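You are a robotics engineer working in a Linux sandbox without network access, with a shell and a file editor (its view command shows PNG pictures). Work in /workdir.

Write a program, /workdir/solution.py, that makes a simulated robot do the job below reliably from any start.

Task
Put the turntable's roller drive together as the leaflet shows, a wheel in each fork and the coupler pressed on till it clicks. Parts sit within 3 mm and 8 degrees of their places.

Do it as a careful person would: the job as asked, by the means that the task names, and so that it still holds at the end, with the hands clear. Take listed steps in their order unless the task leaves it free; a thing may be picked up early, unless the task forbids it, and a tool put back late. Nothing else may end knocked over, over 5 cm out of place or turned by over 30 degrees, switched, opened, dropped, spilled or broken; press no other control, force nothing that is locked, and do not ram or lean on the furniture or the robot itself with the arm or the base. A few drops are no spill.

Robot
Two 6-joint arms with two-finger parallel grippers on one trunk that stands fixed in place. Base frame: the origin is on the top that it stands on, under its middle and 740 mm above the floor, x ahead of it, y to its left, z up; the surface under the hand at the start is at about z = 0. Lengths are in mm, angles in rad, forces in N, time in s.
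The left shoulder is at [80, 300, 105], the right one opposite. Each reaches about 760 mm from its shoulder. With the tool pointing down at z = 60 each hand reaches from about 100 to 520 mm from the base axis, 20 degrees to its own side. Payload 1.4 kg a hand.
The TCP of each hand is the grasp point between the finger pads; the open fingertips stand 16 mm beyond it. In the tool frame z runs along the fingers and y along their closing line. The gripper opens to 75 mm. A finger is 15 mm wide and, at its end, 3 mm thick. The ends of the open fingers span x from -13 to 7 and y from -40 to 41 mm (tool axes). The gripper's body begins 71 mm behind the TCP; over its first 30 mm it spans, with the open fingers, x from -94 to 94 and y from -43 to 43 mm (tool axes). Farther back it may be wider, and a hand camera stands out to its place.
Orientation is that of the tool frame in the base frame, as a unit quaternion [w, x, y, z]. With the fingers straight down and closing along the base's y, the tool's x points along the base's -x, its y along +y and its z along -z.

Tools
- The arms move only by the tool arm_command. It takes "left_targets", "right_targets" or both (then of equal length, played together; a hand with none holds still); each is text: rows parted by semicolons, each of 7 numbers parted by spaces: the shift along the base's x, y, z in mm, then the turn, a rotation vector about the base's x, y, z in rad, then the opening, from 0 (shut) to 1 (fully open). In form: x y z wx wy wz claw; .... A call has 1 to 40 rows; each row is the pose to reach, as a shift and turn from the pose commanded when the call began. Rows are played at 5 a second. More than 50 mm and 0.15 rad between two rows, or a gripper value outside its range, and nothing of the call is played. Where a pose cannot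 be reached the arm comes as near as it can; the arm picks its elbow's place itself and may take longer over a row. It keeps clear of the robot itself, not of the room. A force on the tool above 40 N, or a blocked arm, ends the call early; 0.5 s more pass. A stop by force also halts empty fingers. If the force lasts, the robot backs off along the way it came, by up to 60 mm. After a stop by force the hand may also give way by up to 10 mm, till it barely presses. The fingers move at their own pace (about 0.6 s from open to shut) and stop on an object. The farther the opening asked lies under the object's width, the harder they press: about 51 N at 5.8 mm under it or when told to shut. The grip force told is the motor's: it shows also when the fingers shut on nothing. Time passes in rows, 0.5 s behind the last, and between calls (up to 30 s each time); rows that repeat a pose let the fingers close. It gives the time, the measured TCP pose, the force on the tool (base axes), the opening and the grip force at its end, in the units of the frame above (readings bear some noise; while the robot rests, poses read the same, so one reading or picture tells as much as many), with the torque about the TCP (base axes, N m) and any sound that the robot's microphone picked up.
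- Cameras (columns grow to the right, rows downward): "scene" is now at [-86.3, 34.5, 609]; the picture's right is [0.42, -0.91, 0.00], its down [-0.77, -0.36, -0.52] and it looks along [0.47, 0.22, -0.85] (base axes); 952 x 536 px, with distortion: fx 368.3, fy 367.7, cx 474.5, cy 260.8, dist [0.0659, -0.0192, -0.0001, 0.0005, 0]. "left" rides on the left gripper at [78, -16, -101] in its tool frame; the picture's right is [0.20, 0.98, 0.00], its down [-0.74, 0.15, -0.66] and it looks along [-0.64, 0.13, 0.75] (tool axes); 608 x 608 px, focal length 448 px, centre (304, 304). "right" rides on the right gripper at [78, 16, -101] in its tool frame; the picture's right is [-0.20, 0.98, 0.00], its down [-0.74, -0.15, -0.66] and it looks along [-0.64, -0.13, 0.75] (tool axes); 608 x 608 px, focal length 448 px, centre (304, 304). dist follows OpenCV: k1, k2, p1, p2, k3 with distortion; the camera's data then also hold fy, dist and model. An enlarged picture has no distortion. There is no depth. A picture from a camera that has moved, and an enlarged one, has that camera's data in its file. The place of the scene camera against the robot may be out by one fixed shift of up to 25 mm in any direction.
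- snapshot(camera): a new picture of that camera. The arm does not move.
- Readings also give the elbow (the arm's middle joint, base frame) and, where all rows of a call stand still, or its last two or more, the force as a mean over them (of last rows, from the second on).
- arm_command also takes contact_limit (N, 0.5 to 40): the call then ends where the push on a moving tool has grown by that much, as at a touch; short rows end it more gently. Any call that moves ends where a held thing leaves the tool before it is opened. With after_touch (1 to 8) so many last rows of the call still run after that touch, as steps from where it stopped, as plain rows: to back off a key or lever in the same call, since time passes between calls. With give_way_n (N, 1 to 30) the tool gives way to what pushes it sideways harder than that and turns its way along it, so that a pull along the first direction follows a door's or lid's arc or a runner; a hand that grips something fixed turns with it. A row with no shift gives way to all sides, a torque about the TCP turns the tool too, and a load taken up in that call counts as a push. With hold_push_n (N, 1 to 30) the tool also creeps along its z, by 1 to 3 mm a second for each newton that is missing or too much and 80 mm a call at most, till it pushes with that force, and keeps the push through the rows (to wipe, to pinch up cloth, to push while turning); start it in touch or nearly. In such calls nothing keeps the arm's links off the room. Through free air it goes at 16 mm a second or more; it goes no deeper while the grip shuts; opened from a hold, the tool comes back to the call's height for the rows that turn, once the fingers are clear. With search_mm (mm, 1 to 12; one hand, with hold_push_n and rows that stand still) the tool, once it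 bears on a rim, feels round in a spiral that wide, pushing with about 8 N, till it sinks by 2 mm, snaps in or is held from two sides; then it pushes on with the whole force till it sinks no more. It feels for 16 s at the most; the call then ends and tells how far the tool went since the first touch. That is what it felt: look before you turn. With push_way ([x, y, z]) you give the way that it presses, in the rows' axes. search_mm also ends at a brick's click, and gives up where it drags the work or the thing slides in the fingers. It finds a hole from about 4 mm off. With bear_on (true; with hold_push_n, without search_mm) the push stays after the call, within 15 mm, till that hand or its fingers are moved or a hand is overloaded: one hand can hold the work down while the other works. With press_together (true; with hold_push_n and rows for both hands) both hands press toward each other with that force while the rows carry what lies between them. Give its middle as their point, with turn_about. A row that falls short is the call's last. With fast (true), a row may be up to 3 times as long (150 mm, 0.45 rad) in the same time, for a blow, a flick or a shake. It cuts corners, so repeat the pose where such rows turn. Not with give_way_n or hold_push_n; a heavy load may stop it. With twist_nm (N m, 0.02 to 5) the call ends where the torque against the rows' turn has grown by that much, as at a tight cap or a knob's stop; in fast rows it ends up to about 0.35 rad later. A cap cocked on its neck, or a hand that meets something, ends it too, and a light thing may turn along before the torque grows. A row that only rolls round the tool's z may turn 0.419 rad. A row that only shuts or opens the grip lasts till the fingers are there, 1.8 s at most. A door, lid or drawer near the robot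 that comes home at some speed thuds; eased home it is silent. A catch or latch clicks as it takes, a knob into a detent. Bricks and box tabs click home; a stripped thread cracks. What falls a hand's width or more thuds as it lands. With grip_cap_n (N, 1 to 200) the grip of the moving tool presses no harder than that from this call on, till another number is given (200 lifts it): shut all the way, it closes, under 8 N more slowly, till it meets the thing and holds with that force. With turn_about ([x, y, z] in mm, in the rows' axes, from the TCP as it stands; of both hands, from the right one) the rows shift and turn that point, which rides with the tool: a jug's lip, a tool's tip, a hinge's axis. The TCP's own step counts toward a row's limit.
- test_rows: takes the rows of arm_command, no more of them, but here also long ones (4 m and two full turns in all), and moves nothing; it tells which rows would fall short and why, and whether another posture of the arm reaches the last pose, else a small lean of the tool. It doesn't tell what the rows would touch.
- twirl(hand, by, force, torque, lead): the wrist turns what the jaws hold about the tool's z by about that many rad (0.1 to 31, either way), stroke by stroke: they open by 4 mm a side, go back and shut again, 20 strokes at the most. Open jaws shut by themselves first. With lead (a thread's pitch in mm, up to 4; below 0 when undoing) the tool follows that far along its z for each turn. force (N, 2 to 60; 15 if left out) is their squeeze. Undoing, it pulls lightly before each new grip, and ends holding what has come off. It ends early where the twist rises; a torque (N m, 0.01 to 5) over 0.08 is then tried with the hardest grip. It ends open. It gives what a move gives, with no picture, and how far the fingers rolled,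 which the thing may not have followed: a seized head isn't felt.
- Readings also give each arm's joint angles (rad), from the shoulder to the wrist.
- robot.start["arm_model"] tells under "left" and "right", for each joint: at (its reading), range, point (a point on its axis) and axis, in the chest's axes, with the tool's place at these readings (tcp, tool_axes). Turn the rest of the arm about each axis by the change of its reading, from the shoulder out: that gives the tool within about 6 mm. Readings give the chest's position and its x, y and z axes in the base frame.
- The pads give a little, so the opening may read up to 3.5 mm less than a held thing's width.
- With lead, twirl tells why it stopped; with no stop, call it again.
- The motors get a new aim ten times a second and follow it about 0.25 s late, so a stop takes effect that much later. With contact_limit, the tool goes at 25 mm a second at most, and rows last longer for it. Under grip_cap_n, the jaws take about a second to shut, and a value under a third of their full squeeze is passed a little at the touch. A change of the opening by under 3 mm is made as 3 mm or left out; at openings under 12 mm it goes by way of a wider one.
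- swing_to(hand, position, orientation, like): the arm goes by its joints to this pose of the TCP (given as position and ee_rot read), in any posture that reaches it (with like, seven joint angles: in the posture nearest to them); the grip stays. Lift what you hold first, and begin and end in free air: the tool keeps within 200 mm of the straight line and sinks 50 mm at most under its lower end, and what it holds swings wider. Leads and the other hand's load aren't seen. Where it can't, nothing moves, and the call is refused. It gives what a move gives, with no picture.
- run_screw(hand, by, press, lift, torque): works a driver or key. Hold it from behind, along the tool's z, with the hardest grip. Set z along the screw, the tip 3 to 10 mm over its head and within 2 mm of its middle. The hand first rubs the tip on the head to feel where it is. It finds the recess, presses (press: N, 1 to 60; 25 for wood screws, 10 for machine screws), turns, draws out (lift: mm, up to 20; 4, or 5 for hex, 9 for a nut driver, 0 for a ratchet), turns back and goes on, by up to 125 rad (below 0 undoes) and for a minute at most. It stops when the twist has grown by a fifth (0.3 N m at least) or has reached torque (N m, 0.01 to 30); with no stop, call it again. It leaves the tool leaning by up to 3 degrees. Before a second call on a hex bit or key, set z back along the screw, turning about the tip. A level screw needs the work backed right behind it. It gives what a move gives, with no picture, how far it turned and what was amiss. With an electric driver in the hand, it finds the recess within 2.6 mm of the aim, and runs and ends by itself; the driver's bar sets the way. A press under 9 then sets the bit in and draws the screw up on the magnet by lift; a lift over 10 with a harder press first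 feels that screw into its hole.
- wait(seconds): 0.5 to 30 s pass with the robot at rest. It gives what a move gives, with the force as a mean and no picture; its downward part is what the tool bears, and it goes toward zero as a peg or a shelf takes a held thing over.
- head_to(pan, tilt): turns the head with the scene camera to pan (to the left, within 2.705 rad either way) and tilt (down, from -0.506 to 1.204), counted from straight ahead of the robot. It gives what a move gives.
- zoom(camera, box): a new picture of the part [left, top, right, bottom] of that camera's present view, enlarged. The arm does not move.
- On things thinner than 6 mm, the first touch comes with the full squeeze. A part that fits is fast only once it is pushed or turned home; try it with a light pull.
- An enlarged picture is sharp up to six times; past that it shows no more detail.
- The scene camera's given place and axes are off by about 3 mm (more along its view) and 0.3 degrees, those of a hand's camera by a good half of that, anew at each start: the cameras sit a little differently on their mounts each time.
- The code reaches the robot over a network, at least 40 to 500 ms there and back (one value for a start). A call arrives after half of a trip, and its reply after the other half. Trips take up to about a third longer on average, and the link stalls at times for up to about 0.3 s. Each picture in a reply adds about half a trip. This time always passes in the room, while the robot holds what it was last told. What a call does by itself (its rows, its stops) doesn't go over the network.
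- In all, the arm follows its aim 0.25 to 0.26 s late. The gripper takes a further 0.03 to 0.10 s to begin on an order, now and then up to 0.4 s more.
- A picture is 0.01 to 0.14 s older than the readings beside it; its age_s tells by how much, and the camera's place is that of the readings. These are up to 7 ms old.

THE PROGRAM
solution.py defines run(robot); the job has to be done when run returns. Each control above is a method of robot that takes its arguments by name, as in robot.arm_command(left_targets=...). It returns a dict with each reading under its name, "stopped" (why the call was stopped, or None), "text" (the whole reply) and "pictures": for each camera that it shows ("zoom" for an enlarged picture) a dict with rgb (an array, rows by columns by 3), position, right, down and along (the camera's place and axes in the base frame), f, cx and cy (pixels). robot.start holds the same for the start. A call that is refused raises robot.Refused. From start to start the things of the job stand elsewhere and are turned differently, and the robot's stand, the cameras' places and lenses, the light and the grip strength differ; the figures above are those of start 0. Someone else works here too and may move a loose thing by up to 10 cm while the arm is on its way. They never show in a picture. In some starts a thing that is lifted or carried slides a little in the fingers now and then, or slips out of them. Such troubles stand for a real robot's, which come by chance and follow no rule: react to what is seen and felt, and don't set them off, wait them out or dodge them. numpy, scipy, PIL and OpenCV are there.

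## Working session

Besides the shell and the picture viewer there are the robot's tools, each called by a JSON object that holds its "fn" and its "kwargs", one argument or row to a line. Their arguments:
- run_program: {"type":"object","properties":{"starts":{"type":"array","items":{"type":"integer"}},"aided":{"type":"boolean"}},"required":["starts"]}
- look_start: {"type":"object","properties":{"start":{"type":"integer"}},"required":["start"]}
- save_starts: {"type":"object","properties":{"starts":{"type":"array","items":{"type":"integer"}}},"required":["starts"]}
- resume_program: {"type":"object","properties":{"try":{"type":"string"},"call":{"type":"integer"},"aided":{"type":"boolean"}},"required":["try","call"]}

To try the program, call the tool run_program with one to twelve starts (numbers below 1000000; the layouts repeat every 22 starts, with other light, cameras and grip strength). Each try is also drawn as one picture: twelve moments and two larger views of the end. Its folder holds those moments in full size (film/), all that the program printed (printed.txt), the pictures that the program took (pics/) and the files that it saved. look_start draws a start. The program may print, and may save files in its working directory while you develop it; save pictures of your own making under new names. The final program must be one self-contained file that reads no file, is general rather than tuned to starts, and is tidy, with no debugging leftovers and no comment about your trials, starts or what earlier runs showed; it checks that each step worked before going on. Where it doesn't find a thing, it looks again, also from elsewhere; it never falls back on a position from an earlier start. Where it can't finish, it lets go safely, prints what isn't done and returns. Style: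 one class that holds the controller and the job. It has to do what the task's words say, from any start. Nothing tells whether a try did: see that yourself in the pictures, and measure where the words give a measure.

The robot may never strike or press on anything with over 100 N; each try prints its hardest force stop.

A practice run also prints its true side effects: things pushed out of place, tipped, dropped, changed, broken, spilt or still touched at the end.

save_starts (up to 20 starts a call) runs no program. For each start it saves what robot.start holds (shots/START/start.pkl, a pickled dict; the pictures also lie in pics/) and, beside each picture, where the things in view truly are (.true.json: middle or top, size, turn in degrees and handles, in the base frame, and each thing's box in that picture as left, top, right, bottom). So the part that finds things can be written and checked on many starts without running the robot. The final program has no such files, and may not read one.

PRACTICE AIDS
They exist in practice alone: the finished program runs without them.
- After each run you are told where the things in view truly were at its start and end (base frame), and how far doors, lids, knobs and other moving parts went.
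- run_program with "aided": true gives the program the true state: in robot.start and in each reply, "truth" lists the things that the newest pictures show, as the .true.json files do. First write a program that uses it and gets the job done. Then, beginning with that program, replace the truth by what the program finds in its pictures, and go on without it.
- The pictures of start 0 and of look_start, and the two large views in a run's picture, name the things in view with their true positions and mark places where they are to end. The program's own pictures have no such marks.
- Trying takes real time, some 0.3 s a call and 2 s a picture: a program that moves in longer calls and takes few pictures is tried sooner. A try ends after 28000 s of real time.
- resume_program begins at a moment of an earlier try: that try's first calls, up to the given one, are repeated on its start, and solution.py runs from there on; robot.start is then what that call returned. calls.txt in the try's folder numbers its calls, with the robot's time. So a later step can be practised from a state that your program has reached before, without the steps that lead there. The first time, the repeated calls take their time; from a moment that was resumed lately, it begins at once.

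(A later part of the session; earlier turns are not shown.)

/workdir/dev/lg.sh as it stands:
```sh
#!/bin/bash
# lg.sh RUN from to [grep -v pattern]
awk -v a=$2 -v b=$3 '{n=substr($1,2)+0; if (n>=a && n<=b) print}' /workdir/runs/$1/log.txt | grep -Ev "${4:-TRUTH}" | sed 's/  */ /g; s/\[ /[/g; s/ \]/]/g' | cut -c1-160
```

View /workdir/dev/a.png

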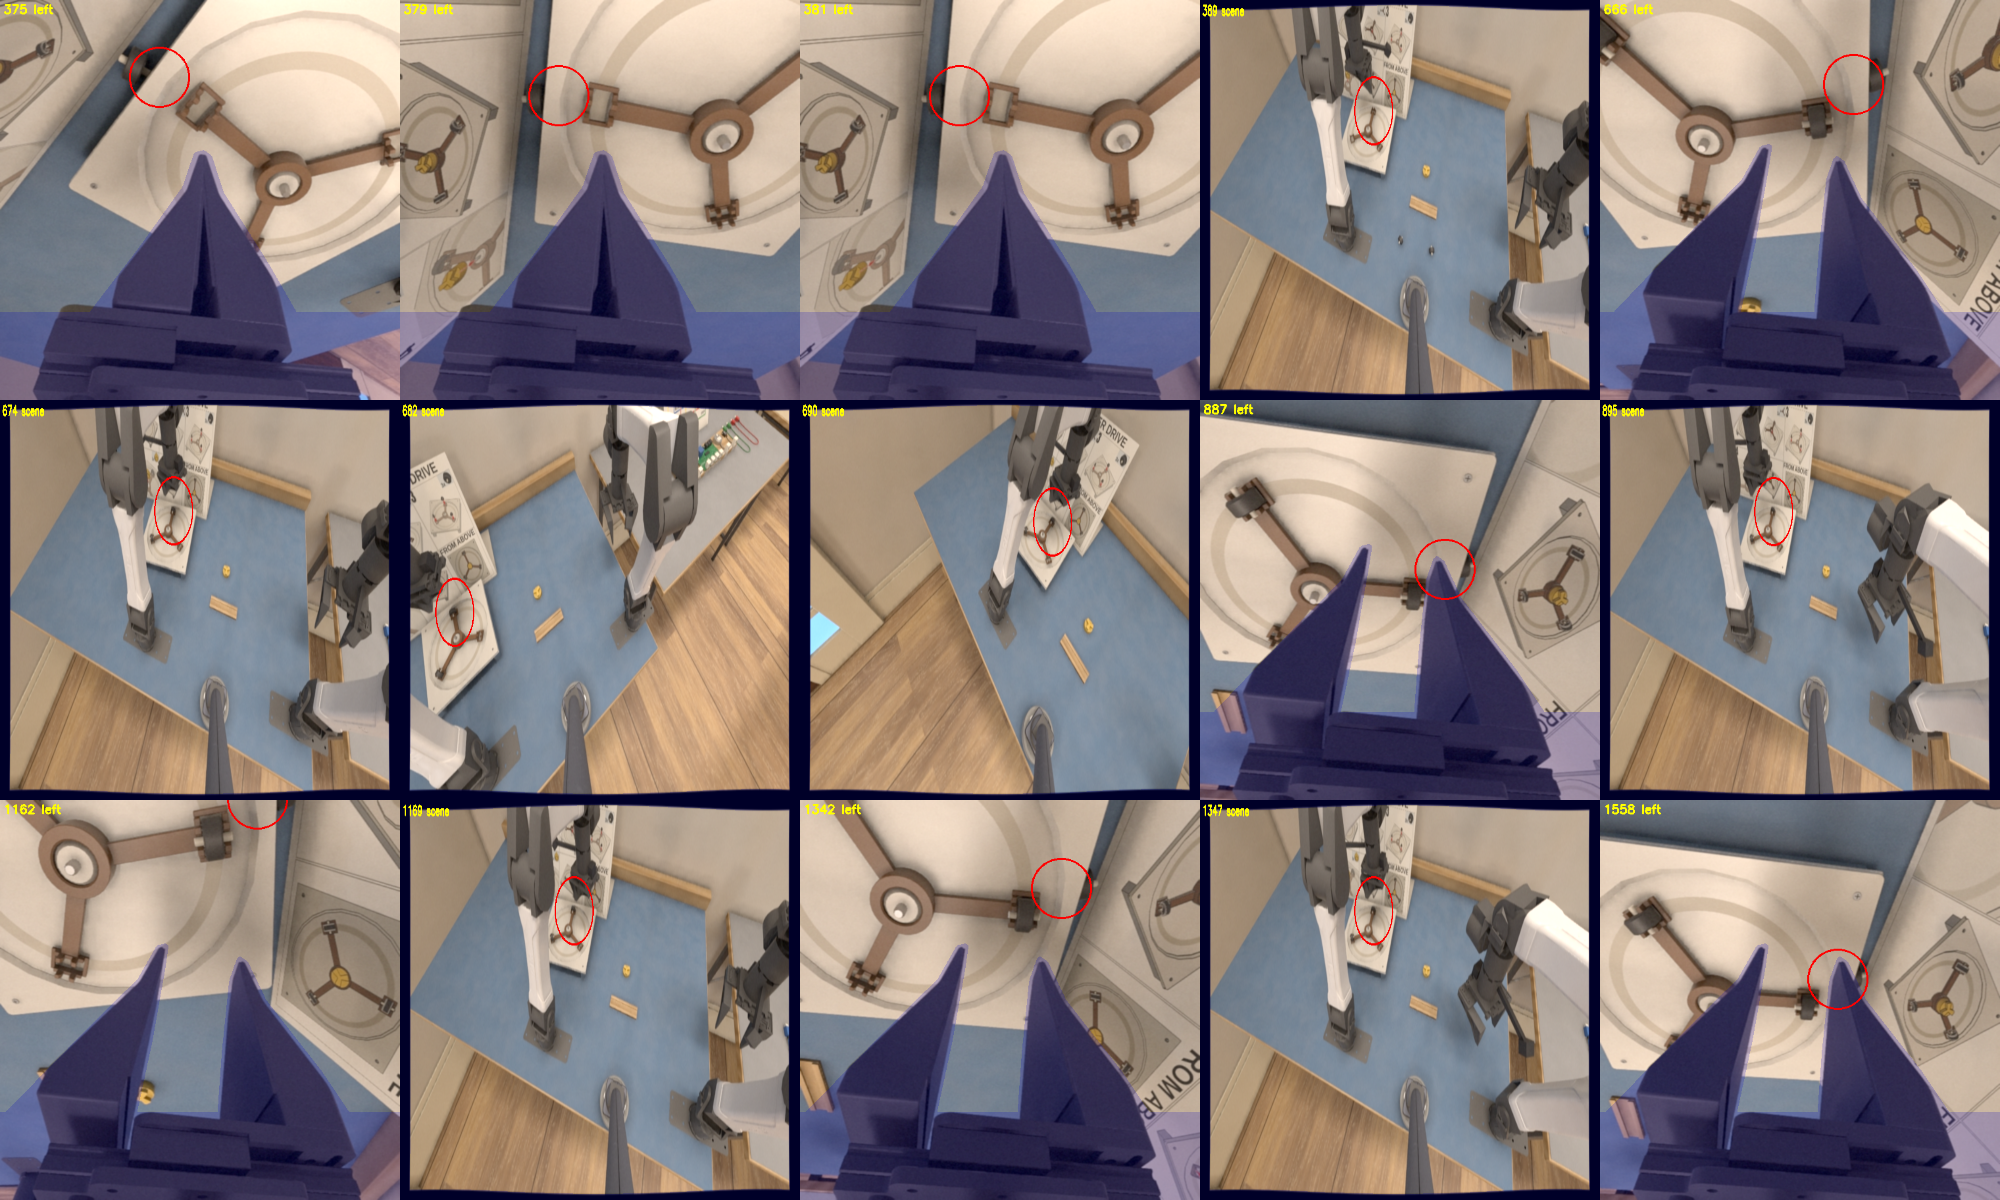

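```bash
cd /workdir; . dev/env; f() { dev/lg.sh $1 $2 $3 'follow|bias|AIM|ease|park|bother|NOT ALL|fit (wheel|roller guide|coupler) 0.[2]' | sed 's/ moved.*//; s/ q .*//; s/pli\[[^]]*\][-0-9/]*//' | awk '{k=$1 $3 $4; if (k!=p && l) print l; p=k; l=$0} END{print l}' | awk '$3!="TRUTH" || $4$5$6$7$8$9!=t {print} $3=="TRUTH"{t=$4$5$6$7$8$9}' | cut -c1-$4; }; f 033_start144 76 297 90 | grep -v "look_at\|visit" | head -50; echo; f 033_start141 86 135 90 | head -24; echo;  dev/lg.sh 033_start135 160 205 'bias|park|bother|fit wheel 0.[2345]' | sed 's/ moved.*//' | cut -c1-150 | tail -42 | head -26
```

```text
[76 135s] !! TROUBLE in grip the roller guide slipped out of the fingers
[76 135s] withdraw
[76 135s] inspect roller guide 0
[79 142s] check roller guide 0
[80 142s] TRUTH  gui[374, 338, 65]-99/15 whe[131, -41, 11]-161/0 whe[347, 94, 11]175/0 whe
[80 142s] fit plinth 0.87 [380.43 332.89 33.73] h5.2 t[-0.01 0.4]
[81 142s] TROUBLE NOT SEATED roller guide 0 guide h0.0
[83 151s] check roller guide 0
[84 151s] fit plinth 0.80 [379.53 333.25 34.09] h5.3 t[0.42 0.02]
[85 151s] TROUBLE NOT SEATED roller guide 0 guide h0.0
[85 151s] fetch roller guide 
[85 151s] find roller guide
[92 160s] fit roller guide 0.55 [373.81 350.04 63.71] h-7.0 t[-3.77 13.98]
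[100 173s] fit roller guide 0.36 [381.08 350.85 56.76] h-4.8 t[-2.5 12.75]
[108 187s] fit roller guide 0.69 [370.92 350.56 63.29] h-7.2 t[-3.82 14.1]
[108 187s] pick left roller guide 
[109 192s] grip left 52.9 -> 53.1 0.1
[115 195s] fit roller guide 0.45 [377.01 341.98 64.17] h113.6 t[-5.92 -1.66]
[115 195s] !! TROUBLE in pick the roller guide is no longer where it was seen
[115 195s] withdraw
[115 195s] fetch roller guide 
[115 195s] find roller guide
[138 237s] fit roller guide 0.32 [395.47 365.56 34.44] h-0.3 t[-0.86 7.93]
[202 299s] fit roller guide 0.58 [347.48 428.59 45.55] h43.0 t[-2.44 19.]
[262 382s] fit roller guide 0.68 [371.5 350.69 62.96] h112.2 t[-4.07 14.21]
[264 394s] pick left roller guide 
[265 395s] grip left 52.9 -> 53.1 0.0
[269 402s] fit roller guide 0.89 [375.74 350.55 68.57] h112.4 t[-4.03 14.41]
[271 406s] descend left 
[272 406s] fit roller guide 0.91 [375.63 348.77 68.85] h112.3 t[-3.87 14.59]
[274 409s] fit roller guide 0.85 [375.87 349.78 68.25] h112.2 t[-3.87 14.5]
[276 411s] fit roller guide 0.79 [376.48 350.32 68.4] h112.3 t[-4.12 14.56]
[277 414s] grip left 0 -> 38.7 21.9
[279 416s] fit roller guide 0.75 [377.18 349.21 108.66] h112.2 t[-4.08 14.53]
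[279 416s] held [0.38 0.04 11.66] [-0.42 7.54 -10.] skew 7.5
[279 416s] insert roller guide 0
[281 420s] descend left 
[282 420s] TRUTH  gui[379, 325, 93]-85/0 whe[131, -41, 11]-161/0 whe[347, 94, 11]175/0 whe
[282 420s] fit plinth 1.00 [380.14 334.88 34.62] h5.0 t[0.11 -0.26]
[283 420s] fit roller guide 0.77 [380.18 330.39 97.23] h124.8 t[-0.02 0.21]
[283 420s] held [0.39 0.06 11.65] [-0.38 7.59 -10.] skew 7.6
[285 423s] TRUTH  gui[378, 327, 76]-85/0 whe[131, -41, 11]-161/0 whe[347, 94, 11]175/0 whe
[285 423s] fit plinth 1.00 [380.61 335.32 33.54] h5.1 t[0.06 -0.12]
[286 423s] fit roller guide 0.79 [380.11 334. 79.98] h124.8 t[-0.05 -0.38]
[286 423s] held [0.4 0.05 11.67] [-0.38 7.63 -10.] skew 7.6
[288 426s] TRUTH  gui[379, 329, 60]-85/0 whe[131, -41, 11]-161/0 whe[347, 94, 11]175/0 whe
[288 426s] fit plinth 0.95 [381.62 334.41 36.03] h4.9 t[-0.43 0.04]
[289 426s] fit roller guide 0.78 [380.58 335.06 64.64] h125.2 t[0.16 0.02]
[289 426s] held [0.4 0.04 11.65] [-0.43 7.63 -10.03] skew 7.6
[291 432s] SINKS 11 True 11.0

[86 137s] fit roller guide 0.34 [347.18 277.44 55.73] h100.7 t[3.24 8.88]
[93 149s] TRUTH  gui[339, 287, 60]7/12 whe[80, 146, 11]11/0 whe[141, 8, 11]12/0 whe[430, -
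[102 161s] fit roller guide 0.66 [338.47 276.31 67.91] h97.4 t[2.11 11.59]
[102 161s] pick left roller guide 
[103 166s] grip left 52.9 -> 52.5 0.0
[105 169s] visit left lean 5
[108 169s] fit roller guide 0.36 [337.58 273.16 68.63] h97.1 t[-2.29 -7.09]
[108 169s] !! TROUBLE in pick the roller guide is no longer where it was seen
[108 169s] withdraw
[108 169s] fetch roller guide 
[108 169s] find roller guide
[113 176s] fit roller guide 0.77 [337.63 273.56 66.92] h97.4 t[2.01 11.83]
[113 176s] pick left roller guide 
[114 180s] grip left 52.9 -> 52.5 0.0
[117 194s] visit left lean 5
[119 194s] fit roller guide 0.91 [338.58 277.4 68.25] h98.1 t[2.18 11.48]
[121 197s] visit left lean 4
[121 197s] descend left 
[122 197s] fit roller guide 0.91 [338.15 277.82 67.66] h98.4 t[2.24 11.61]
[124 199s] fit roller guide 0.90 [338.46 277.47 67.15] h98.3 t[2.22 11.63]
[126 201s] fit roller guide 0.86 [338.82 277.86 67.45] h98.3 t[3.01 11.64]
[127 204s] grip left 0 -> 40.2 25.2
[129 205s] fit roller guide 0.85 [339.43 278.14 109.01] h98.3 t[12.28 11.55]
[129 205s] held [-0.36 -0.58 9.89] [-11.98 7.78 -19.48] skew 14.2

[172 272s] TRUTH pli[315, 259, 30]-98/0 gui[309, 274, 42]22/0 whe[88, 36, 11]41/0 whe[332, 75, 11]-33/72 whe[316, 98, 11]9/0 cou[285, -46, 9]-101/0
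[173 272s] fit wheel 1.00 [323.73 104.62 11.03] h11.7 t[-1.21 6.85]
[175 276s] follow l [322.54 104.34 61.27] err [-1.19 -0.28 0.23] dq [1. -1. 0. 3. -4. -1.] F [-0.1, -0.2, 0.4] w 35.3
[175 276s] visit left lean 7 q [0.59 0.26 1.72 1.07 1.66 0.79]
[175 276s] descend left 
[176 276s] fit wheel 0.98 [322.87 104.41 11.38] h11.5 t[0.27 -0.01]
[176 276s] AIM [-5.95 0. 49.53] [-0.09 0.19 0.04]
[177 278s] follow l [324.27 104.56 33.99] err [1.46 0.09 0.74] dq [-3. -2. -1. -2. -0. 2.] F [-0.6, -0.8, 1.2] w 35.3
[178 278s] fit wheel 0.97 [323.48 105.79 11.2] h11.7 t[0.43 -1.64]
[178 278s] AIM [-3.46 -1.36 22.53] [-0.2 -0.06 0.07]
[179 280s] follow l [321.77 105.53 18.21] err [-1.66 -0.29 7.09] dq [2. -14. -11. 25. -2. -0.] F [0.3, 0.4, 8.6] w 35.1
[179 280s] !! TROUBLE in descend something is in the way of the left hand
[179 280s] withdraw
[180 282s] follow l [320.72 105.84 66.95] err [-1.05 0.31 -1.26] dq [0. 4. 1. 3. -2. -1.] F [-0.4, -0.8, -1.1] w 35.3
[180 282s] fetch wheel 
[180 282s] find wheel
[181 282s] TRUTH pli[315, 259, 30]-98/0 gui[309, 274, 42]22/0 whe[88, 36, 11]41/0 whe[332, 75, 11]-34/72 whe[316, 98, 11]9/0 cou[285, -46, 9]-101/0
[184 282s] fit wheel 1.00 [323.1 104.9 11.24] h11.6 t[-1.39 7.96]
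[184 282s] pick left wheel 
[185 287s] grip left 35 -> 35.3 0.1
[187 292s] follow l [323.98 104.45 61.34] err [0.76 -0.5 0.32] dq [2. -13. 13. -16. 4. 8.] F [0.3, -0.3, 0.8] w 35.3
[187 292s] visit left lean 8 q [0.5 0.44 1.53 1.27 1.49 0.71]
[188 292s] TRUTH pli[315, 259, 30]-98/0 gui[309, 274, 42]22/0 whe[88, 36, 11]41/0 whe[332, 75, 11]-34/72 whe[316, 98, 11]9/0 cou[285, -46, 9]-101/0
[189 292s] fit wheel 1.00 [323.55 105.98 10.46] h11.8 t[-0.71 5.02]
[191 295s] follow l [325.9 106.6 61.99] err [2.32 0.67 0.96] dq [-6. -8. 5. -11. -2. -5.] F [-1.5, -0.4, 0.5] w 35.3
[191 295s] visit left lean 8 q [0.49 0.44 1.52 1.27 1.48 0.7]
```

```bash
cd /workdir && cat dev/mk.sh && cat dev/hooks.py && wc -l src/*.py && cat src/a_geometry.py src/b_vision.py
```

```text
#!/bin/bash
# builds dev/job.py from the parts; with "dev" adds the logging hooks to solution.py
cd /workdir; cat src/[a-f]_*.py > dev/job.py
if [ "$1" = dev ]; then cat dev/job.py dev/hooks.py > solution.py; elif [ "$1" = final ]; then cp dev/job.py solution.py; fi


# ======== development hooks (not part of the final program)
import os, time, traceback, pickle
np.set_printoptions(precision=2, suppress=True, linewidth=220)
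LOG = open('log.txt', 'w', buffering=1); os.makedirs('ov', exist_ok=True)
STATE = Record(n=0, t=0, call=0, pic=0, truth=None, t0=time.time())
MAXTROUBLE = 12
DROPS_ON = 4
def log(*a): print('[%d %.0fs]' % (STATE.call, STATE.t), *a, file=LOG)
def pz(T): return '%s h%.1f t%s' % (T[:3, 3], heading(T), np.degrees(T[:2, 2]))
_fit, _make_view = fit, make_view
def make_view(picture, camera, white):
    v = _make_view(picture, camera, white); v.call = STATE.call; j = STATE.job
    CAMS[v.call] = dict(camera=camera, white=white, plinth=j.plinth, guide=j.guide, leaflet=j.leaflet, arms={a.side: (tool_of(a), a.width, a.load and (a.load.kind.name, a.load.held)) for a in j.arms})
    return v
CAMS = {}
def overlay(views, kind, pose, tag):
    ims = []
    for v in views:
        im = np.ascontiguousarray(np.clip((v.rgb[..., ::-1] / 255.) ** .7 * 290, 0, 255).astype('uint8'))
        im[v.hidden > 0] = im[v.hidden > 0] * .8 + (40, 0, 0)
        for tone, pts, _ in outline(v, kind, pose, 3):
            for u in project(v, carry(pose, pts)): cv2.circle(im, tuple(np.int32(u * 16)), 10, (0, 255, 0), -1, cv2.LINE_AA, 4)
        cv2.putText(im, tag, (5, 20), 0, .6, (0, 255, 255), 2); ims.append(im)
    cv2.imwrite('ov/%04d_%s.jpg' % (views[-1].call, getattr(kind, 'name', 'whole').split()[-1]), np.hstack(ims))
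BEST = {}
def fit(views, kind, pose, *a, **k):
    out = _fit(views, kind, pose, *a, **k); name = getattr(kind, 'name', 'whole')
    key = (views[-1].call, name)
    if out[1] > BEST.get(key, -1):
        BEST[key] = out[1]; overlay(views, kind, out[0], '%d %s %.2f' % (key[0], name, out[1]))
        d = difference(out[0], pose)
        if out[1] > .25: log('   fit', name, '%.2f' % out[1], pz(out[0]), 'moved', d[:3], np.degrees(d[3:]))
    return out
class Spy:
    def __init__(s, r): s.r = r; s.start = r.start; s.Refused = r.Refused
    def __getattr__(s, name):
        def call(**k):
            STATE.call += 1
            try: r = getattr(s.r, name)(**k)
            except s.Refused as e: log('REFUSED', name, e); STATE.call -= 1; raise
            STATE.t = r.get('time_s', STATE.t)
            if r.get('truth'):
                STATE.truth = r['truth']; th = r['truth']['things'] if isinstance(r['truth'], dict) else r['truth']
                txt = ' '.join('%s%s%d/%d' % (t['name'].split()[-1][:3], [int(x) for x in t['centre']], t['yaw'], t['tilt']) for t in th if t['name'] not in ('leaflet', 'wheel rest'))
                if name == 'snapshot': log('   TRUTH', txt)
            extra = [l for l in r['text'].split('\n') if l and not l.startswith(('time_s', 'left_', 'right_', 'chest', 'head pan', 'left joints', 'right joints'))] if name not in ('snapshot', 'zoom') and name != 'test_rows' else []
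            if extra or r.get('stopped'): log('   REPLY', name, r.get('stopped'), extra)
            STATE.last = r if 'time_s' in r else getattr(STATE, 'last', None)
            return r
        return call
def wrap(name, show=None):
    f = getattr(Assembler, name)
    def g(self, *a, **k):
        if not show: log(name, *[getattr(x, 'side', None) or getattr(x, 'name', None) or (x if np.isscalar(x) else '') for x in a])
        try: r = f(self, *a, **k)
        except RuntimeError as e:
            if not getattr(e, 'seen', 0):
                log('!! TROUBLE in', name, e); e.seen = 1; STATE.n += name != 'look_at'
                if STATE.n > MAXTROUBLE: raise KeyboardInterrupt
            raise
        if show: show(self, r, *a, **k)
        return r
    setattr(Assembler, name, g)
for n in ('park', 'find_plinth', 'find', 'pick', 'release', 'set_down', 'fetch', 'insert', 'press', 'calibrate', 'descend', 'withdraw', 'look_at', 'check', 'inspect'): wrap(n)
wrap('allowed', lambda self, r, arm, p: r == len(p) or log('   NOT ALLOWED', r, len(p), p[r]))
def show_ease(self, r, arm, goal):
    log('   ease', arm.side[0], 'err', (inv(goal @ PINCH) @ tool_of(arm) @ PINCH)[:3, 3] * [1, 1, -1], 'dq', (-r * 1e3).round(0), 'trim', (arm.trim * 1e3).round(0), 'F', STATE.last[arm.side + '_wrist_force'])
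wrap('ease', show_ease)
def show_follow(self, r, arm, postures, pace=30):
    d = difference(tool_of(arm) @ PINCH, tool_of(arm, np.array(postures[-1])) @ PINCH)
    log('   follow', arm.side[0], (tool_of(arm) @ PINCH)[:3, 3], 'err', d[:3], 'dq', ((posture_of(arm) - postures[-1]) * 1e3).round(0), 'F', STATE.last[arm.side + '_wrist_force'], 'w', arm.width)
wrap('follow', show_follow)
wrap('grip', lambda self, r, arm, o, **k: log('grip', arm.side, o, '->', arm.width, STATE.last[arm.side + '_gripper_force']))
wrap('visit', lambda self, r, arm, tools, *a, **k: log('   visit', arm.side, 'lean %.0f' % lean(tools[r]), 'q', posture_of(arm)))
wrap('bother', lambda self, r, arm, *a: log('   bother', arm.side, '%.1f' % r))
def peek(self, tag):
    if False: log('PEEK', tag); self.robot.snapshot(camera=self.main.side)
_grip = Assembler.grip
def grip(self, arm, opening, **k):
    if opening == 32: peek(self, 'before release')
    _grip(self, arm, opening, **k)
    if opening == 32: peek(self, 'opened')
Assembler.grip = grip
wrap('see_load', lambda self, r, arm, view: log('   held', arm.load.held[:3, 3], np.degrees(difference(arm.load.held @ DOWN, np.eye(4))[3:]), 'skew %.1f' % skew(arm.load.kind, arm.load.held)))
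wrap('see_plinth', lambda self, r, arm, **k: log('   bias', np.degrees(arm.bias), 'plinth', pz(self.plinth)))
wrap('check', lambda self, r, kind, n: log('SEATED' if r else 'TROUBLE NOT SEATED', kind.name, n, 'guide h%.1f' % heading(self.guide)))
wrap('press', lambda self, r, arm, goal: log('PRESSED', r, 'F', arm.push))
wrap('sinks', lambda self, r, arm, goal, h, l: (log('SINKS', h, r, '%.1f' % (tool_of(arm) - goal)[2, 3]), peek(self, 'sunk')))
_descend = Assembler.descend
def descend(self, arm, aim, stages):
    def aim2():
        g = aim(); log('   AIM', (inv(g @ PINCH) @ tool_of(arm) @ PINCH)[:3, 3] * [1, 1, -1], np.degrees(difference(tool_of(arm), g)[3:])); return g
    return _descend(self, arm, aim2, stages)
Assembler.descend = descend
RNG = np.random.default_rng(int(time.time() * 1e6) % 2**31 + os.getpid())
_drive = Assembler.drive
DROPPED = []
def drive(self, arm, postures):
    import inspect as I
    stack = [f.function for f in I.stack()]
    if arm.load and len(DROPPED) < DROPS_ON and 'follow' in stack and 'set_down' not in stack and DROPPED.count(arm.load.kind.name) < (2 if arm.load.kind is WHEEL else 1):
        p = {'wheel': 1 / 70, 'coupler': 1 / 22, 'roller guide': 1 / 50}[arm.load.kind.name]
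        hit = np.nonzero(RNG.random(len(postures)) < p)[0]
        if len(hit):
            _drive(self, arm, postures[:hit[0] + 1]); DROPPED.append(arm.load.kind.name)
            log('DROP TROUBLE', arm.load.kind.name, (tool_of(arm) @ arm.load.held)[:3, 3], 'plinth', self.plinth[:2, 3])
            load, arm.load = arm.load, None
            _grip(self, arm, load.kind.width + 6); arm.load = load
            _grip(self, arm, 0)
            postures = postures[hit[0]:]
    _drive(self, arm, postures)
Assembler.drive = drive
def run(robot):
    if 'arm_model' not in robot.start or robot.start['time_s'] > 0:
        now = robot.start; R = eval(open('/workdir/dev/resume.txt').read()); spy = Spy(robot)
        spy.start = pickle.load(open('/workdir/shots/%d/start.pkl' % R['start'], 'rb')); job = Assembler(spy); STATE.job = job; job.read(now)
        job.seated = set(R['seated']); job.unsure = False
        for a in job.arms:
            a.opening = 75; job.steps_to(a, a.reading[None]); job.grip(a, 75)
    else: job = Assembler(Spy(robot)); STATE.job = job
    try: job.run()
    except KeyboardInterrupt: print('dev stop')
    except Exception: log(traceback.format_exc()); raise
    finally:
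        pickle.dump(CAMS, open('cams.pkl', 'wb')); log('END real %.0f s, cpu %.0f' % (time.time() - STATE.t0, time.process_time()))
  161 src/a_geometry.py
  263 src/b_vision.py
  139 src/c_arms.py
  222 src/d_control.py
  161 src/e_seeing.py
  342 src/f_job.py
 1288 total
"""Puts the turntable's roller drive together: guide over the boss, a wheel in each fork, coupler on the shaft.

The scene camera finds the parts. Every grasp and every insertion is then steered by the hand's own camera,
which measures the held part and its place from the same spot, by fitting their outlines to its pictures.
Lengths are in mm, forces in N; a pose is a 4x4 matrix, in the base frame unless its name says otherwise.
"""
import re
from contextlib import suppress
from itertools import product
from types import SimpleNamespace as Record

import cv2
import numpy as np
from numpy.linalg import inv, norm
from scipy.spatial.transform import Rotation


# ---------------------------------------------------------------- poses

def frame(rotation, at=(0, 0, 0)):
    """The pose, or stack of poses, with this rotation matrix and origin."""
    rotation, at = np.asarray(rotation, float), np.asarray(at, float)
    pose = np.zeros(np.broadcast_shapes(rotation.shape[:-2], at.shape[:-1]) + (4, 4))
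    pose[..., :3, :3], pose[..., :3, 3], pose[..., 3, 3] = rotation, at, 1
    return pose


def shift(x=0, y=0, z=0):
    return frame(np.eye(3), np.stack(np.broadcast_arrays(x, y, z), -1))


def turn(axis, degrees):
    """A turn, or a stack of turns, about "x", "y" or "z"."""
    vector = np.multiply.outer(np.radians(degrees), np.eye(3)["xyz".index(axis)])
    return frame(Rotation.from_rotvec(vector).as_matrix())


def carry(pose, points):
    return points @ np.swapaxes(pose[..., :3, :3], -1, -2) + pose[..., None, :3, 3]


def difference(goal, pose):
    """The shift and the rotation vector that take `pose` to `goal`."""
    rotation = goal[..., :3, :3] @ np.swapaxes(pose[..., :3, :3], -1, -2)
    return np.concatenate([goal[..., :3, 3] - pose[..., :3, 3], Rotation.from_matrix(rotation).as_rotvec()], -1)


def moved(pose, step):
    """The pose after a shift and a turn about its own origin."""
    return frame(Rotation.from_rotvec(step[3:]).as_matrix() @ pose[:3, :3], pose[:3, 3] + step[:3])


def pairs(first, second):
    """Every pose of the first stack followed by every pose of the second."""
    return (np.reshape(first, (-1, 1, 4, 4)) @ second).reshape(-1, 4, 4)


def angle(cosine):
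    return np.degrees(np.arccos(np.clip(cosine, -1, 1)))


def heading(pose):
    return np.degrees(np.arctan2(pose[1, 0], pose[0, 0]))


# ---------------------------------------------------------------- shapes, each a list of convex solids

def block(xs, ys, zs):
    return np.array(list(product(xs, ys, zs)), float)


def lathe(*profile, sides=40):
    """The solid that the (radius, height) points sweep round z."""
    around = np.arange(sides) * 2 * np.pi / sides
    return np.vstack([np.c_[r * np.cos(around), r * np.sin(around), np.full(sides, z)] for r, z in profile])


def placed(poses, solids):
    return [carry(pose, solid) for pose in np.reshape(poses, (-1, 4, 4)) for solid in solids]


def guide_arm():
    solids = [block((18, 72), (-5.8, 5.8), (2.1, 7.05))]
    solids += [block((70.55, 89.35), (side * 10.8, side * 13.45), (2.1, 4.2)) for side in (1, -1)]
    for bar in ((70.55, 73.85), (86.05, 89.35)):
        solids.append(block(bar, (-10.4, 10.4), (2.1, 7.8)))
        prong = np.vstack([block(bar, (2.65, 6.85), (7, 12.25)), block(bar, (4.25, 6.85), (14.7,))])
        solids += [prong, prong * (1, -1, 1)]
    return solids


def fingers(opening):
    """Both fingers, in the tool's frame."""
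    sections = [np.array([[back, inner, z], [front, inner, z], [ridge, outer, z], [.6 * back + .1 * ridge, outer, z]])
                for z, back, front, ridge, inner, outer in
                ((16, -5.8, 6.3, 4.75, 0, 2.5), (15, -7.4, 7, 5.45, 0, 3), (-10.8, -29.3, 8.5, 5.9, .6, 7.25),
                 (-45, -60, 11, 8.4, 3.1, 19.1), (-70, -65, 13, 5.1, 3.1, 30.4))]
    return [(np.vstack(sections[a:b]) + (0, opening / 2, 0)) * (1, side, 1)
            for side in (1, -1) for a, b in ((0, 3), (2, 4), (3, 5))]


THIRDS = turn("z", [0, 120, 240])
DOWN = turn("y", 180)
FORKS = THIRDS @ shift(79.95, 0, -2)    # where the wheels sit, in the guide's frame
FLOOR = 34                          # the floor of the plinth's dish, over the table
FORK_TOP = 8.6                      # over that floor; fingers that went lower would drag the guide round as they open
PINCH = shift(0.5, 0, 11.5)         # where a held part's origin lies, in the tool's frame
FINGERTIP = shift(z=16)
LOBE = np.vstack([block((0,), (-2.5, 2.5), (10, 17.8)), block((15,), (-4.8, 4.8), (10, 17.8))])
STUB = lathe((2.25, 5.3), (2.25, 10.25), (1.95, 10.55), sides=16)

# A kind of thing: `skin` lists its solids by tone, `blob` gives the radii of its core and of the ring of
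# background round it, `rests` the ways in which it can lie (the usual one first), `likeness` the turns that
# leave it the same, and `stages` the heights and leeways at which it is lined up over its seat.
# A part's origin is where the fingers pinch it.
GUIDE = Record(
    name="roller guide", width=39.9, squeeze=25, axis="z", tone="brown", blob=(19, 34), enough=0.6, likeness=THIRDS,
    reach=90, tip_floor=9.5, spread=(0.5, 0.3, 0.3), stages=((32, (3, 3, 3)), (19, (1.2, 1.2, 2))),
    skin=[("brown", placed(shift(z=-13), [lathe((19.85, 0), (19.85, 15.45), (19.35, 15.95))]
                          + placed(THIRDS, guide_arm())))],
    rests=[turn("z", np.arange(0, 120, 5))])
WHEEL = Record(
    name="wheel", width=22, squeeze=25, axis="x", tone="black", blob=(7, 22), enough=0.6, likeness=turn("z", [0, 180]),
    reach=12, tip_floor=2.5, spread=(1.2, 90, 2), stages=((26, (2.5, 2.5, 3)), (16.5, (0.45, 1.2, 1.6))),
    skin=[("black", placed(turn("y", 90), [lathe((10, -5.32), (11, -4.32), (11, 4.32), (10, 5.32))])),
          ("cream", placed(turn("y", 90), [STUB])), ("cream", placed(turn("y", -90), [STUB]))],
    rests=[turn("z", np.arange(0, 180, 20)), turn("z", np.arange(0, 360, 30)) @ turn("y", 56)])
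COUPLER = Record(
    name="coupler", width=34, squeeze=45, axis="z", tone="yellow", blob=(13, 30), enough=0.45, likeness=THIRDS,
    reach=18, tip_floor=2, spread=(1.2, 2, 2), stages=((22, (2.5, 2.5, 3)), (12.5, (0.55, 0.55, 1.6))),
    skin=[("gold", placed(shift(z=-7), [lathe((16.7, 0), (17, .3), (17, 10.7), (16.7, 11))]
                          + placed(THIRDS, [LOBE]))),
          ("relief", placed(shift(z=-7) @ THIRDS, [LOBE[1::2] * (1.015, 1.05, 0.985)]))],
    rests=[turn("z", np.arange(0, 120, 15)), turn("z", np.arange(0, 120, 15)) @ DOWN,
           *np.split(pairs(turn("z", np.arange(0, 360, 18)) @ turn("y", 90), turn("z", np.arange(0, 120, 15))), 4)])
< truncated lines 275-276 >
...me="plinth",
    skin=[("inside", [lathe((75, 0), sides=120)]), ("track", [lathe((85, -.01), sides=120)]),
          ("white", [block(np.linspace(-115, 115, 12), np.linspace(-115, 115, 12), (2, 4.8))])])
LEAFLET = Record(
    name="leaflet",
    skin=[("white", [np.vstack([block((x,), np.linspace(-210, 210, 9), (z,))
                                for x, z in zip(np.linspace(0, 152, 6), np.linspace(0, 263, 6))]),
                     block((0, 192), np.linspace(-210, 210, 9), (0,))])])


def solids_of(kind):
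    return [solid for _, solids in kind.skin for solid in solids]


def underside(kind, pose):
    """The height of the thing's lowest point."""
    return carry(pose, np.vstack(solids_of(kind)))[..., 2].min(-1)


def squared(wheel, up):
    """The same wheel, spun about its axle till its z points as nearly along `up` as it can."""
    axle = wheel[:3, 0]
    across = np.cross(up, axle) / norm(np.cross(up, axle))
    return frame(np.c_[axle, across, np.cross(axle, across)], wheel[:3, 3])


# ---------------------------------------------------------------- pictures

CELL = 3
TABLE_GRID = np.moveaxis(np.mgrid[-200:800:CELL, -850:850:CELL, :1][..., 0], 0, -1).astype(float)


def colours(rgb):
    """Warmth, greenness and lightness, as logarithms, so that a shadow changes only the last."""
    red, green, blue = np.moveaxis(np.log(rgb + 4.0), -1, 0)
    return red - blue, green - (red + blue) / 2, (red + green + blue) / 3


def white_of(camera, picture):
    """A camera's colour cast, from the blue table or, for a hand's camera, from the dark gripper."""
    warm, green, _ = colours(cv2.blur(picture["rgb"], (5, 5)))
    known, tint = (warm < np.percentile(warm, 20), 0.58) if camera == "scene" else (np.s_[540:600, 150:500], 0.06)
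    return np.median(warm[known]) + tint, np.median(green[known])


def make_view(picture, camera, white):
    """A picture ready for measuring.

    Each tone is an image of which at least one channel rises by 1 or more on what has that colour."""
    rgb, middle = picture["rgb"], np.array([picture["cx"], picture["cy"]]) - 0.5
    hidden = np.zeros(rgb.shape[:2], np.uint8)
    if "dist" in picture:
        lens, ideal = (np.array([[picture["f"], 0, middle[0]], [0, picture[fy], middle[1]], [0, 0, 1]])
                       for fy in ("fy", "f"))
        rgb, lit = (cv2.undistort(image, lens, np.array(picture["dist"]), None, ideal) for image in (rgb, hidden + 255))
        hidden[lit < 255] = 1
    rgb = cv2.GaussianBlur(rgb.astype(np.float32), (0, 0), 0.8)
    warm, green, light = colours(rgb)
    warm, green = cv2.GaussianBlur(warm, (0, 0), 0.7) - float(white[0]), green - float(white[1])
    brown, gold = np.clip(warm / 0.5, -1.1, 1.4), (warm + 2 * green) / 0.6
    track, relief = (warm - 0.6 * light) / 0.2, (light + warm) / 0.12
    tones = {"brown": [brown.clip(-0.2), brown - 0.9 * light], "yellow": [(1.5 * gold - 1.75).clip(0, 1.3)],
             "gold": [gold.clip(-1.2, 2.4)], "relief": [relief, -relief], "blue": [-warm / 0.57],
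             "black": [-light / 0.6 - np.abs(warm + 0.05) / 0.35], "cream": [light / 0.6],
             "white": [light / 1.5 - np.abs(warm) / 0.5], "track": [track], "inside": [-track]}
    return Record(camera=camera, focal=picture["f"], middle=middle, bulge=picture.get("dist", [0])[0],
                  rgb=rgb, tones={tone: np.dstack(channels) for tone, channels in tones.items()}, hidden=hidden)


def in_camera(view, points):
    return (points - view.camera[:3, 3]) @ view.camera[:3, :3]


def project(view, points):
    local = in_camera(view, points)
    return local[..., :2] / np.maximum(local[..., 2:], 1) * view.focal + view.middle


def magnification(view, pose):
    """Pixels to the mm at that place."""
    return view.focal / max(in_camera(view, pose[:3, 3])[2], 60)


def sample(image, pixels, outside=None):
    """The image at these pixels; beyond its border, `outside` or else the nearest value."""
    if not pixels.size:
        return np.zeros(pixels.shape[:-1] + image.shape[2:], image.dtype)
    border = dict(borderMode=cv2.BORDER_REPLICATE) if outside is None else dict(borderValue=outside)
    grid = np.clip(pixels, -3e4, 3e4).astype(np.float32).reshape(len(pixels), -1, 2)
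    return cv2.remap(image, grid, None, cv2.INTER_LINEAR, **border).reshape(pixels.shape[:-1] + image.shape[2:])


def hulls(view, solids, pose):
    """For each solid, the corners of its outline, as points of the solid and as pixels."""
    for solid in solids:
        solid = solid[in_camera(view, carry(pose, solid))[:, 2] > 25]
        if len(solid) > 2:
            pixels = project(view, carry(pose, solid))
            order = cv2.convexHull(pixels.astype(np.float32), returnPoints=False)[:, 0]
            yield solid[order], pixels[order]


def shadow(view, solids, pose, margin=0):
    """The pixels that the solids cover, widened by a margin in mm."""
    mask, width = np.zeros_like(view.hidden), int(2 * margin * magnification(view, pose))
    for _, pixels in hulls(view, solids, pose):
        corners = np.round(pixels * 16).astype(np.int32)
        cv2.fillConvexPoly(mask, corners, 1, shift=4)
        if width:
            cv2.polylines(mask, [corners], True, 1, width, shift=4)
    return mask


def without(view, solids, pose, margin=1):
    """The view with these solids marked as hiding what is behind them."""
    return Record(**{**vars(view), "hidden": view.hidden | shadow(view, solids, pose, margin)})


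def outline(view, kind, pose, spacing=4):
    """For each tone of the thing: points on the visible outline, and the outward normals in the picture."""
    hidden, found = view.hidden, []
    camera = (inv(pose) @ view.camera)[:3, 3]
    for tone, solids in sorted(kind.skin, key=lambda part: norm(np.vstack(part[1]).mean(0) - camera)):
        points, normals = [np.zeros((0, 3))], [np.zeros((0, 2))]
        for corners, pixels in hulls(view, solids, pose):
            sides, ahead = np.roll(pixels, -1, 0) - pixels, np.roll(corners, -1, 0) - corners
            lengths = norm(sides, axis=1) + 1e-9
            along = np.arange(spacing / 2, lengths.sum(), spacing)
            side = np.searchsorted(np.cumsum(lengths), along)
            share = 1 - (np.cumsum(lengths)[side] - along) / lengths[side]
            points.append(corners[side] + ahead[side] * share[:, None])
            normals.append(sides[side, ::-1] * (1, -1) / lengths[side, None])
        points, normals = np.vstack(points), np.vstack(normals)
        pixels, own = project(view, carry(pose, points)), shadow(view, solids, pose)
        shown = sample(hidden, pixels, outside=1) == 0
        points, normals, pixels = points[shown], normals[shown], pixels[shown]
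        free = (sample(own | view.hidden, pixels[:, None] + normals[:, None] * [[2], [4]], outside=1) == 0).all(1)
        found.append((tone, points[free], normals[free]))
        if kind is not PLINTH:
            hidden = hidden | own
    return found


def strength(tone, rise):
    """How well a rise of the tone suits an edge. The track is faint, so that a steep rise is something else."""
    return np.minimum(rise, 2.6 - rise if tone in ("track", "inside") else 1.3).clip(-1, 1.3)


def edges(view, tone, pixels, normals, reach):
    """How far along each normal the thing's edge lies, to a fraction of a pixel, and whether there is one."""
    steps = np.arange(-reach - 3, reach + 4.0)
    total = np.cumsum(sample(view.tones[tone], pixels[:, None] + steps[:, None] * normals[:, None]), 1)
    total = np.pad(total, ((0, 0), (1, 0), (0, 0)))
    rise = (total[:, 3:-4] - total[:, :-7] - total[:, 7:] + total[:, 4:-3]).max(2) / 3
    peak = rise >= cv2.dilate(rise, np.ones((1, 7)))
    score = np.where(peak, strength(tone, rise), -1)
    best = np.argmax(score * np.exp(-0.5 * (steps[3:-3] / reach) ** 2), 1)
    offset, across = steps[3:-3][best], np.arange(-3, 3.1, 0.5)
    for _ in range(2):
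        profile = sample(view.rgb, pixels[:, None] + (offset[:, None] + across)[..., None] * normals[:, None])
        profile = profile - profile[:, -2:].mean(1, keepdims=True)
        jump = profile[:, :2].mean(1, keepdims=True)
        share = (profile * jump).sum(2) / ((jump ** 2).sum(2) + 1e-6)
        offset = offset + np.clip((share.clip(0, 1).mean(1) - 0.5) * 6.5, -1.5, 1.5)
    return offset, score[np.arange(len(best)), best] > 0.4


def fit(views, kind, pose, slack, tilt, reach=3.0):
    """Moves the pose till the thing's outline lies on the edges in the views.

    `slack` (mm) and `tilt` (degrees) tell how far the pose may be off, along and about its own axes.
    Returns the pose and the share of the outline that the pictures bear out."""
    axes = np.kron(np.eye(2), pose[:3, :3])
    spread = np.r_[np.broadcast_to(slack, 3), np.radians(np.broadcast_to(tilt, 3))]
    prior, guess = axes @ np.diag(spread ** -2.0) @ axes.T, pose
    for span in (reach, reach, reach / 2, reach / 3, min(reach / 4, 0.7), 0.5):
        marks, count = [], 0
        for view in views:
            pixel_span = max(2, int(span * magnification(view, pose)))
            for tone, points, normals in outline(view, kind, pose):
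                if len(points):
                    pixels = project(view, carry(pose, points))
                    offset, good = edges(view, tone, pixels, normals, pixel_span)
                    marks.append((view, points[good], (pixels + offset[:, None] * normals)[good], normals[good],
                                  max(0.7, pixel_span / 4), 2.5 if tone == "relief" else 1))
                    count += len(points)
        if sum(len(mark[1]) for mark in marks) < 10:
            return guess, 0.0
        for _ in range(4):
            rows, misses, weights = [], [], []
            for view, points, targets, normals, tolerance, softness in marks:
                points = carry(pose, points)
                local = in_camera(view, points)
                slope = np.c_[normals, -(normals * local[:, :2]).sum(1) / local[:, 2]] * view.focal / local[:, 2:]
                slope = slope @ view.camera[:3, :3].T
                rows.append(np.c_[slope, np.cross(points - pose[:3, 3], slope)] / softness)
                misses.append(((targets - project(view, points)) * normals).sum(1) / softness)
                weights.append(1 / (1 + (misses[-1] / tolerance) ** 2))
            rows, misses, weights = np.vstack(rows), np.concatenate(misses), np.concatenate(weights)
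            weighted = rows.T * weights * min(8, 200 / len(rows))
            pose = moved(pose, np.linalg.solve(weighted @ rows + prior,
                                               weighted @ misses + prior @ difference(guess, pose)))
    return pose, (weights > 0.4).sum() / count


def best_of(fits):
    return max(fits, key=lambda result: result[1])


def match(view, kind, poses, span, step):
    """Slides each pose over the level round it; returns them at their best places, the best first."""
    slide = np.arange(-span, span + step / 2, step)
    slides = block(slide, slide, (0,))
    results = []
    for pose in poses:
        total, scale = np.zeros(len(slides)), magnification(view, pose)
        parts = outline(view, kind, pose, max(2, step * scale))
        for tone, points, normals in parts:
            pixels = project(view, carry(pose, points) + slides[:, None])
            inner, outer = (sample(view.tones[tone], pixels + side * max(1.2, 0.8 * step * scale) * normals)
                            for side in (-1, 1))
            total += (strength(tone, (inner - outer).max(2)) * (sample(view.hidden, pixels, outside=1) == 0)).sum(1)
        count = sum(len(points) for _, points, _ in parts)
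        results.append((total.max() / (count + 5), shift(*slides[total.argmax()]) @ pose))
    return [pose for _, pose in sorted(results, key=lambda result: -result[0])]


def recognise(view, kind, place, level):
    """The pose of a part that lies near the place, and how well the picture bears it out.

    Of two poses that fit about as well, the one that explains more edges wins."""
    def length(pose, within=view):
        return sum(len(points) for _, points, _ in outline(within, kind, pose))

    ray = (view.camera[:3, 3] - place) / norm(view.camera[:3, 3] - place)
    depths, fits = shift(*np.outer(ray, np.arange(-15, 16, 5))), []
    guesses = (guess for rests in kind.rests
               for trial in match(view, kind, shift(*place[:2], level - underside(kind, rests)) @ rests, 12, 1.5)[:3]
               for guess in match(view, kind, depths @ trial, 3, 0.75)[:4])
    for count, guess in enumerate(guesses, 1):
        fits.append(fit([view], kind, guess, 8, 6))
        if count in (4, 8, 12) and best_of(fits)[1] > 0.8:
            break
    pose, support = max(fits, key=lambda result: result[1] ** 4 * length(result[0]))
    wide = Record(**{**vars(view), "middle": view.middle + 300, "hidden": np.pad(view.hidden * 0, 300)})
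    shown = min(1, length(pose) / (0.55 * length(pose, wide) + 1))
    return pose, support * shown * (abs(underside(kind, pose) - level) < 45)


def plan_view(view, tone, height):
    """The tone and its visibility on a grid over the table, as if all that is seen lay at that height."""
    pixels = project(view, TABLE_GRID + (0, 0, height))
    return sample(view.tones[tone], pixels)[..., 0], np.float32(sample(view.hidden, pixels, outside=1) == 0)


def bare_table(view, within=np.inf):
    """The cells of the grid that the view shows as bare table, within that distance of the camera."""
    blue, shown = plan_view(view, "blue", 0)
    bare = np.uint8((blue > 0.6) & (shown > 0) & (norm(TABLE_GRID - view.camera[:3, 3], axis=-1) < within))
    return cv2.morphologyEx(bare, cv2.MORPH_OPEN, np.ones((9, 9)))


def room_in(cells):
    """How far each of the cells lies from their border."""
    return cv2.distanceTransform(np.pad(cells, 1), cv2.DIST_L2, 5)[1:-1, 1:-1] * CELL


def blobs(view, kind, level):
    """Places on that level where a patch of the part's tone and size stands alone, the clearest first."""
    tone, shown = plan_view(view, kind.tone, level + 10)
    core, ring = kind.blob
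    x, y = np.mgrid[-45:46:CELL, -45:46:CELL]
    radius, sector = np.hypot(x, y), np.floor(np.arctan2(y, x) * 3 / np.pi) % 6

    def mean(image, area):
        kernel = np.float32(area / area.sum())
        cover = cv2.filter2D(shown, -1, kernel)
        return np.where(cover > 0.4, cv2.filter2D(image * shown, -1, kernel) / np.maximum(cover, 0.4), np.nan)

    band = np.abs(radius - ring) <= 1.5 * CELL
    inner = mean(tone, radius <= core)
    contrast = np.nan_to_num(inner - mean(tone, band))
    alone = np.nan_to_num(inner - np.fmax.reduce([mean(tone, band & (sector == k)) for k in range(6)]))
    peaks = (contrast > 0.4) & (contrast >= cv2.dilate(contrast, np.ones((2 * core // CELL + 1,) * 2)))
    if level == 0:
        peaks &= mean(plan_view(view, "blue", 10)[0], band) > 0.3
    return (TABLE_GRID[peaks] + (0, 0, level + 10))[np.argsort(-(alone + 0.2 * contrast)[peaks])]
```

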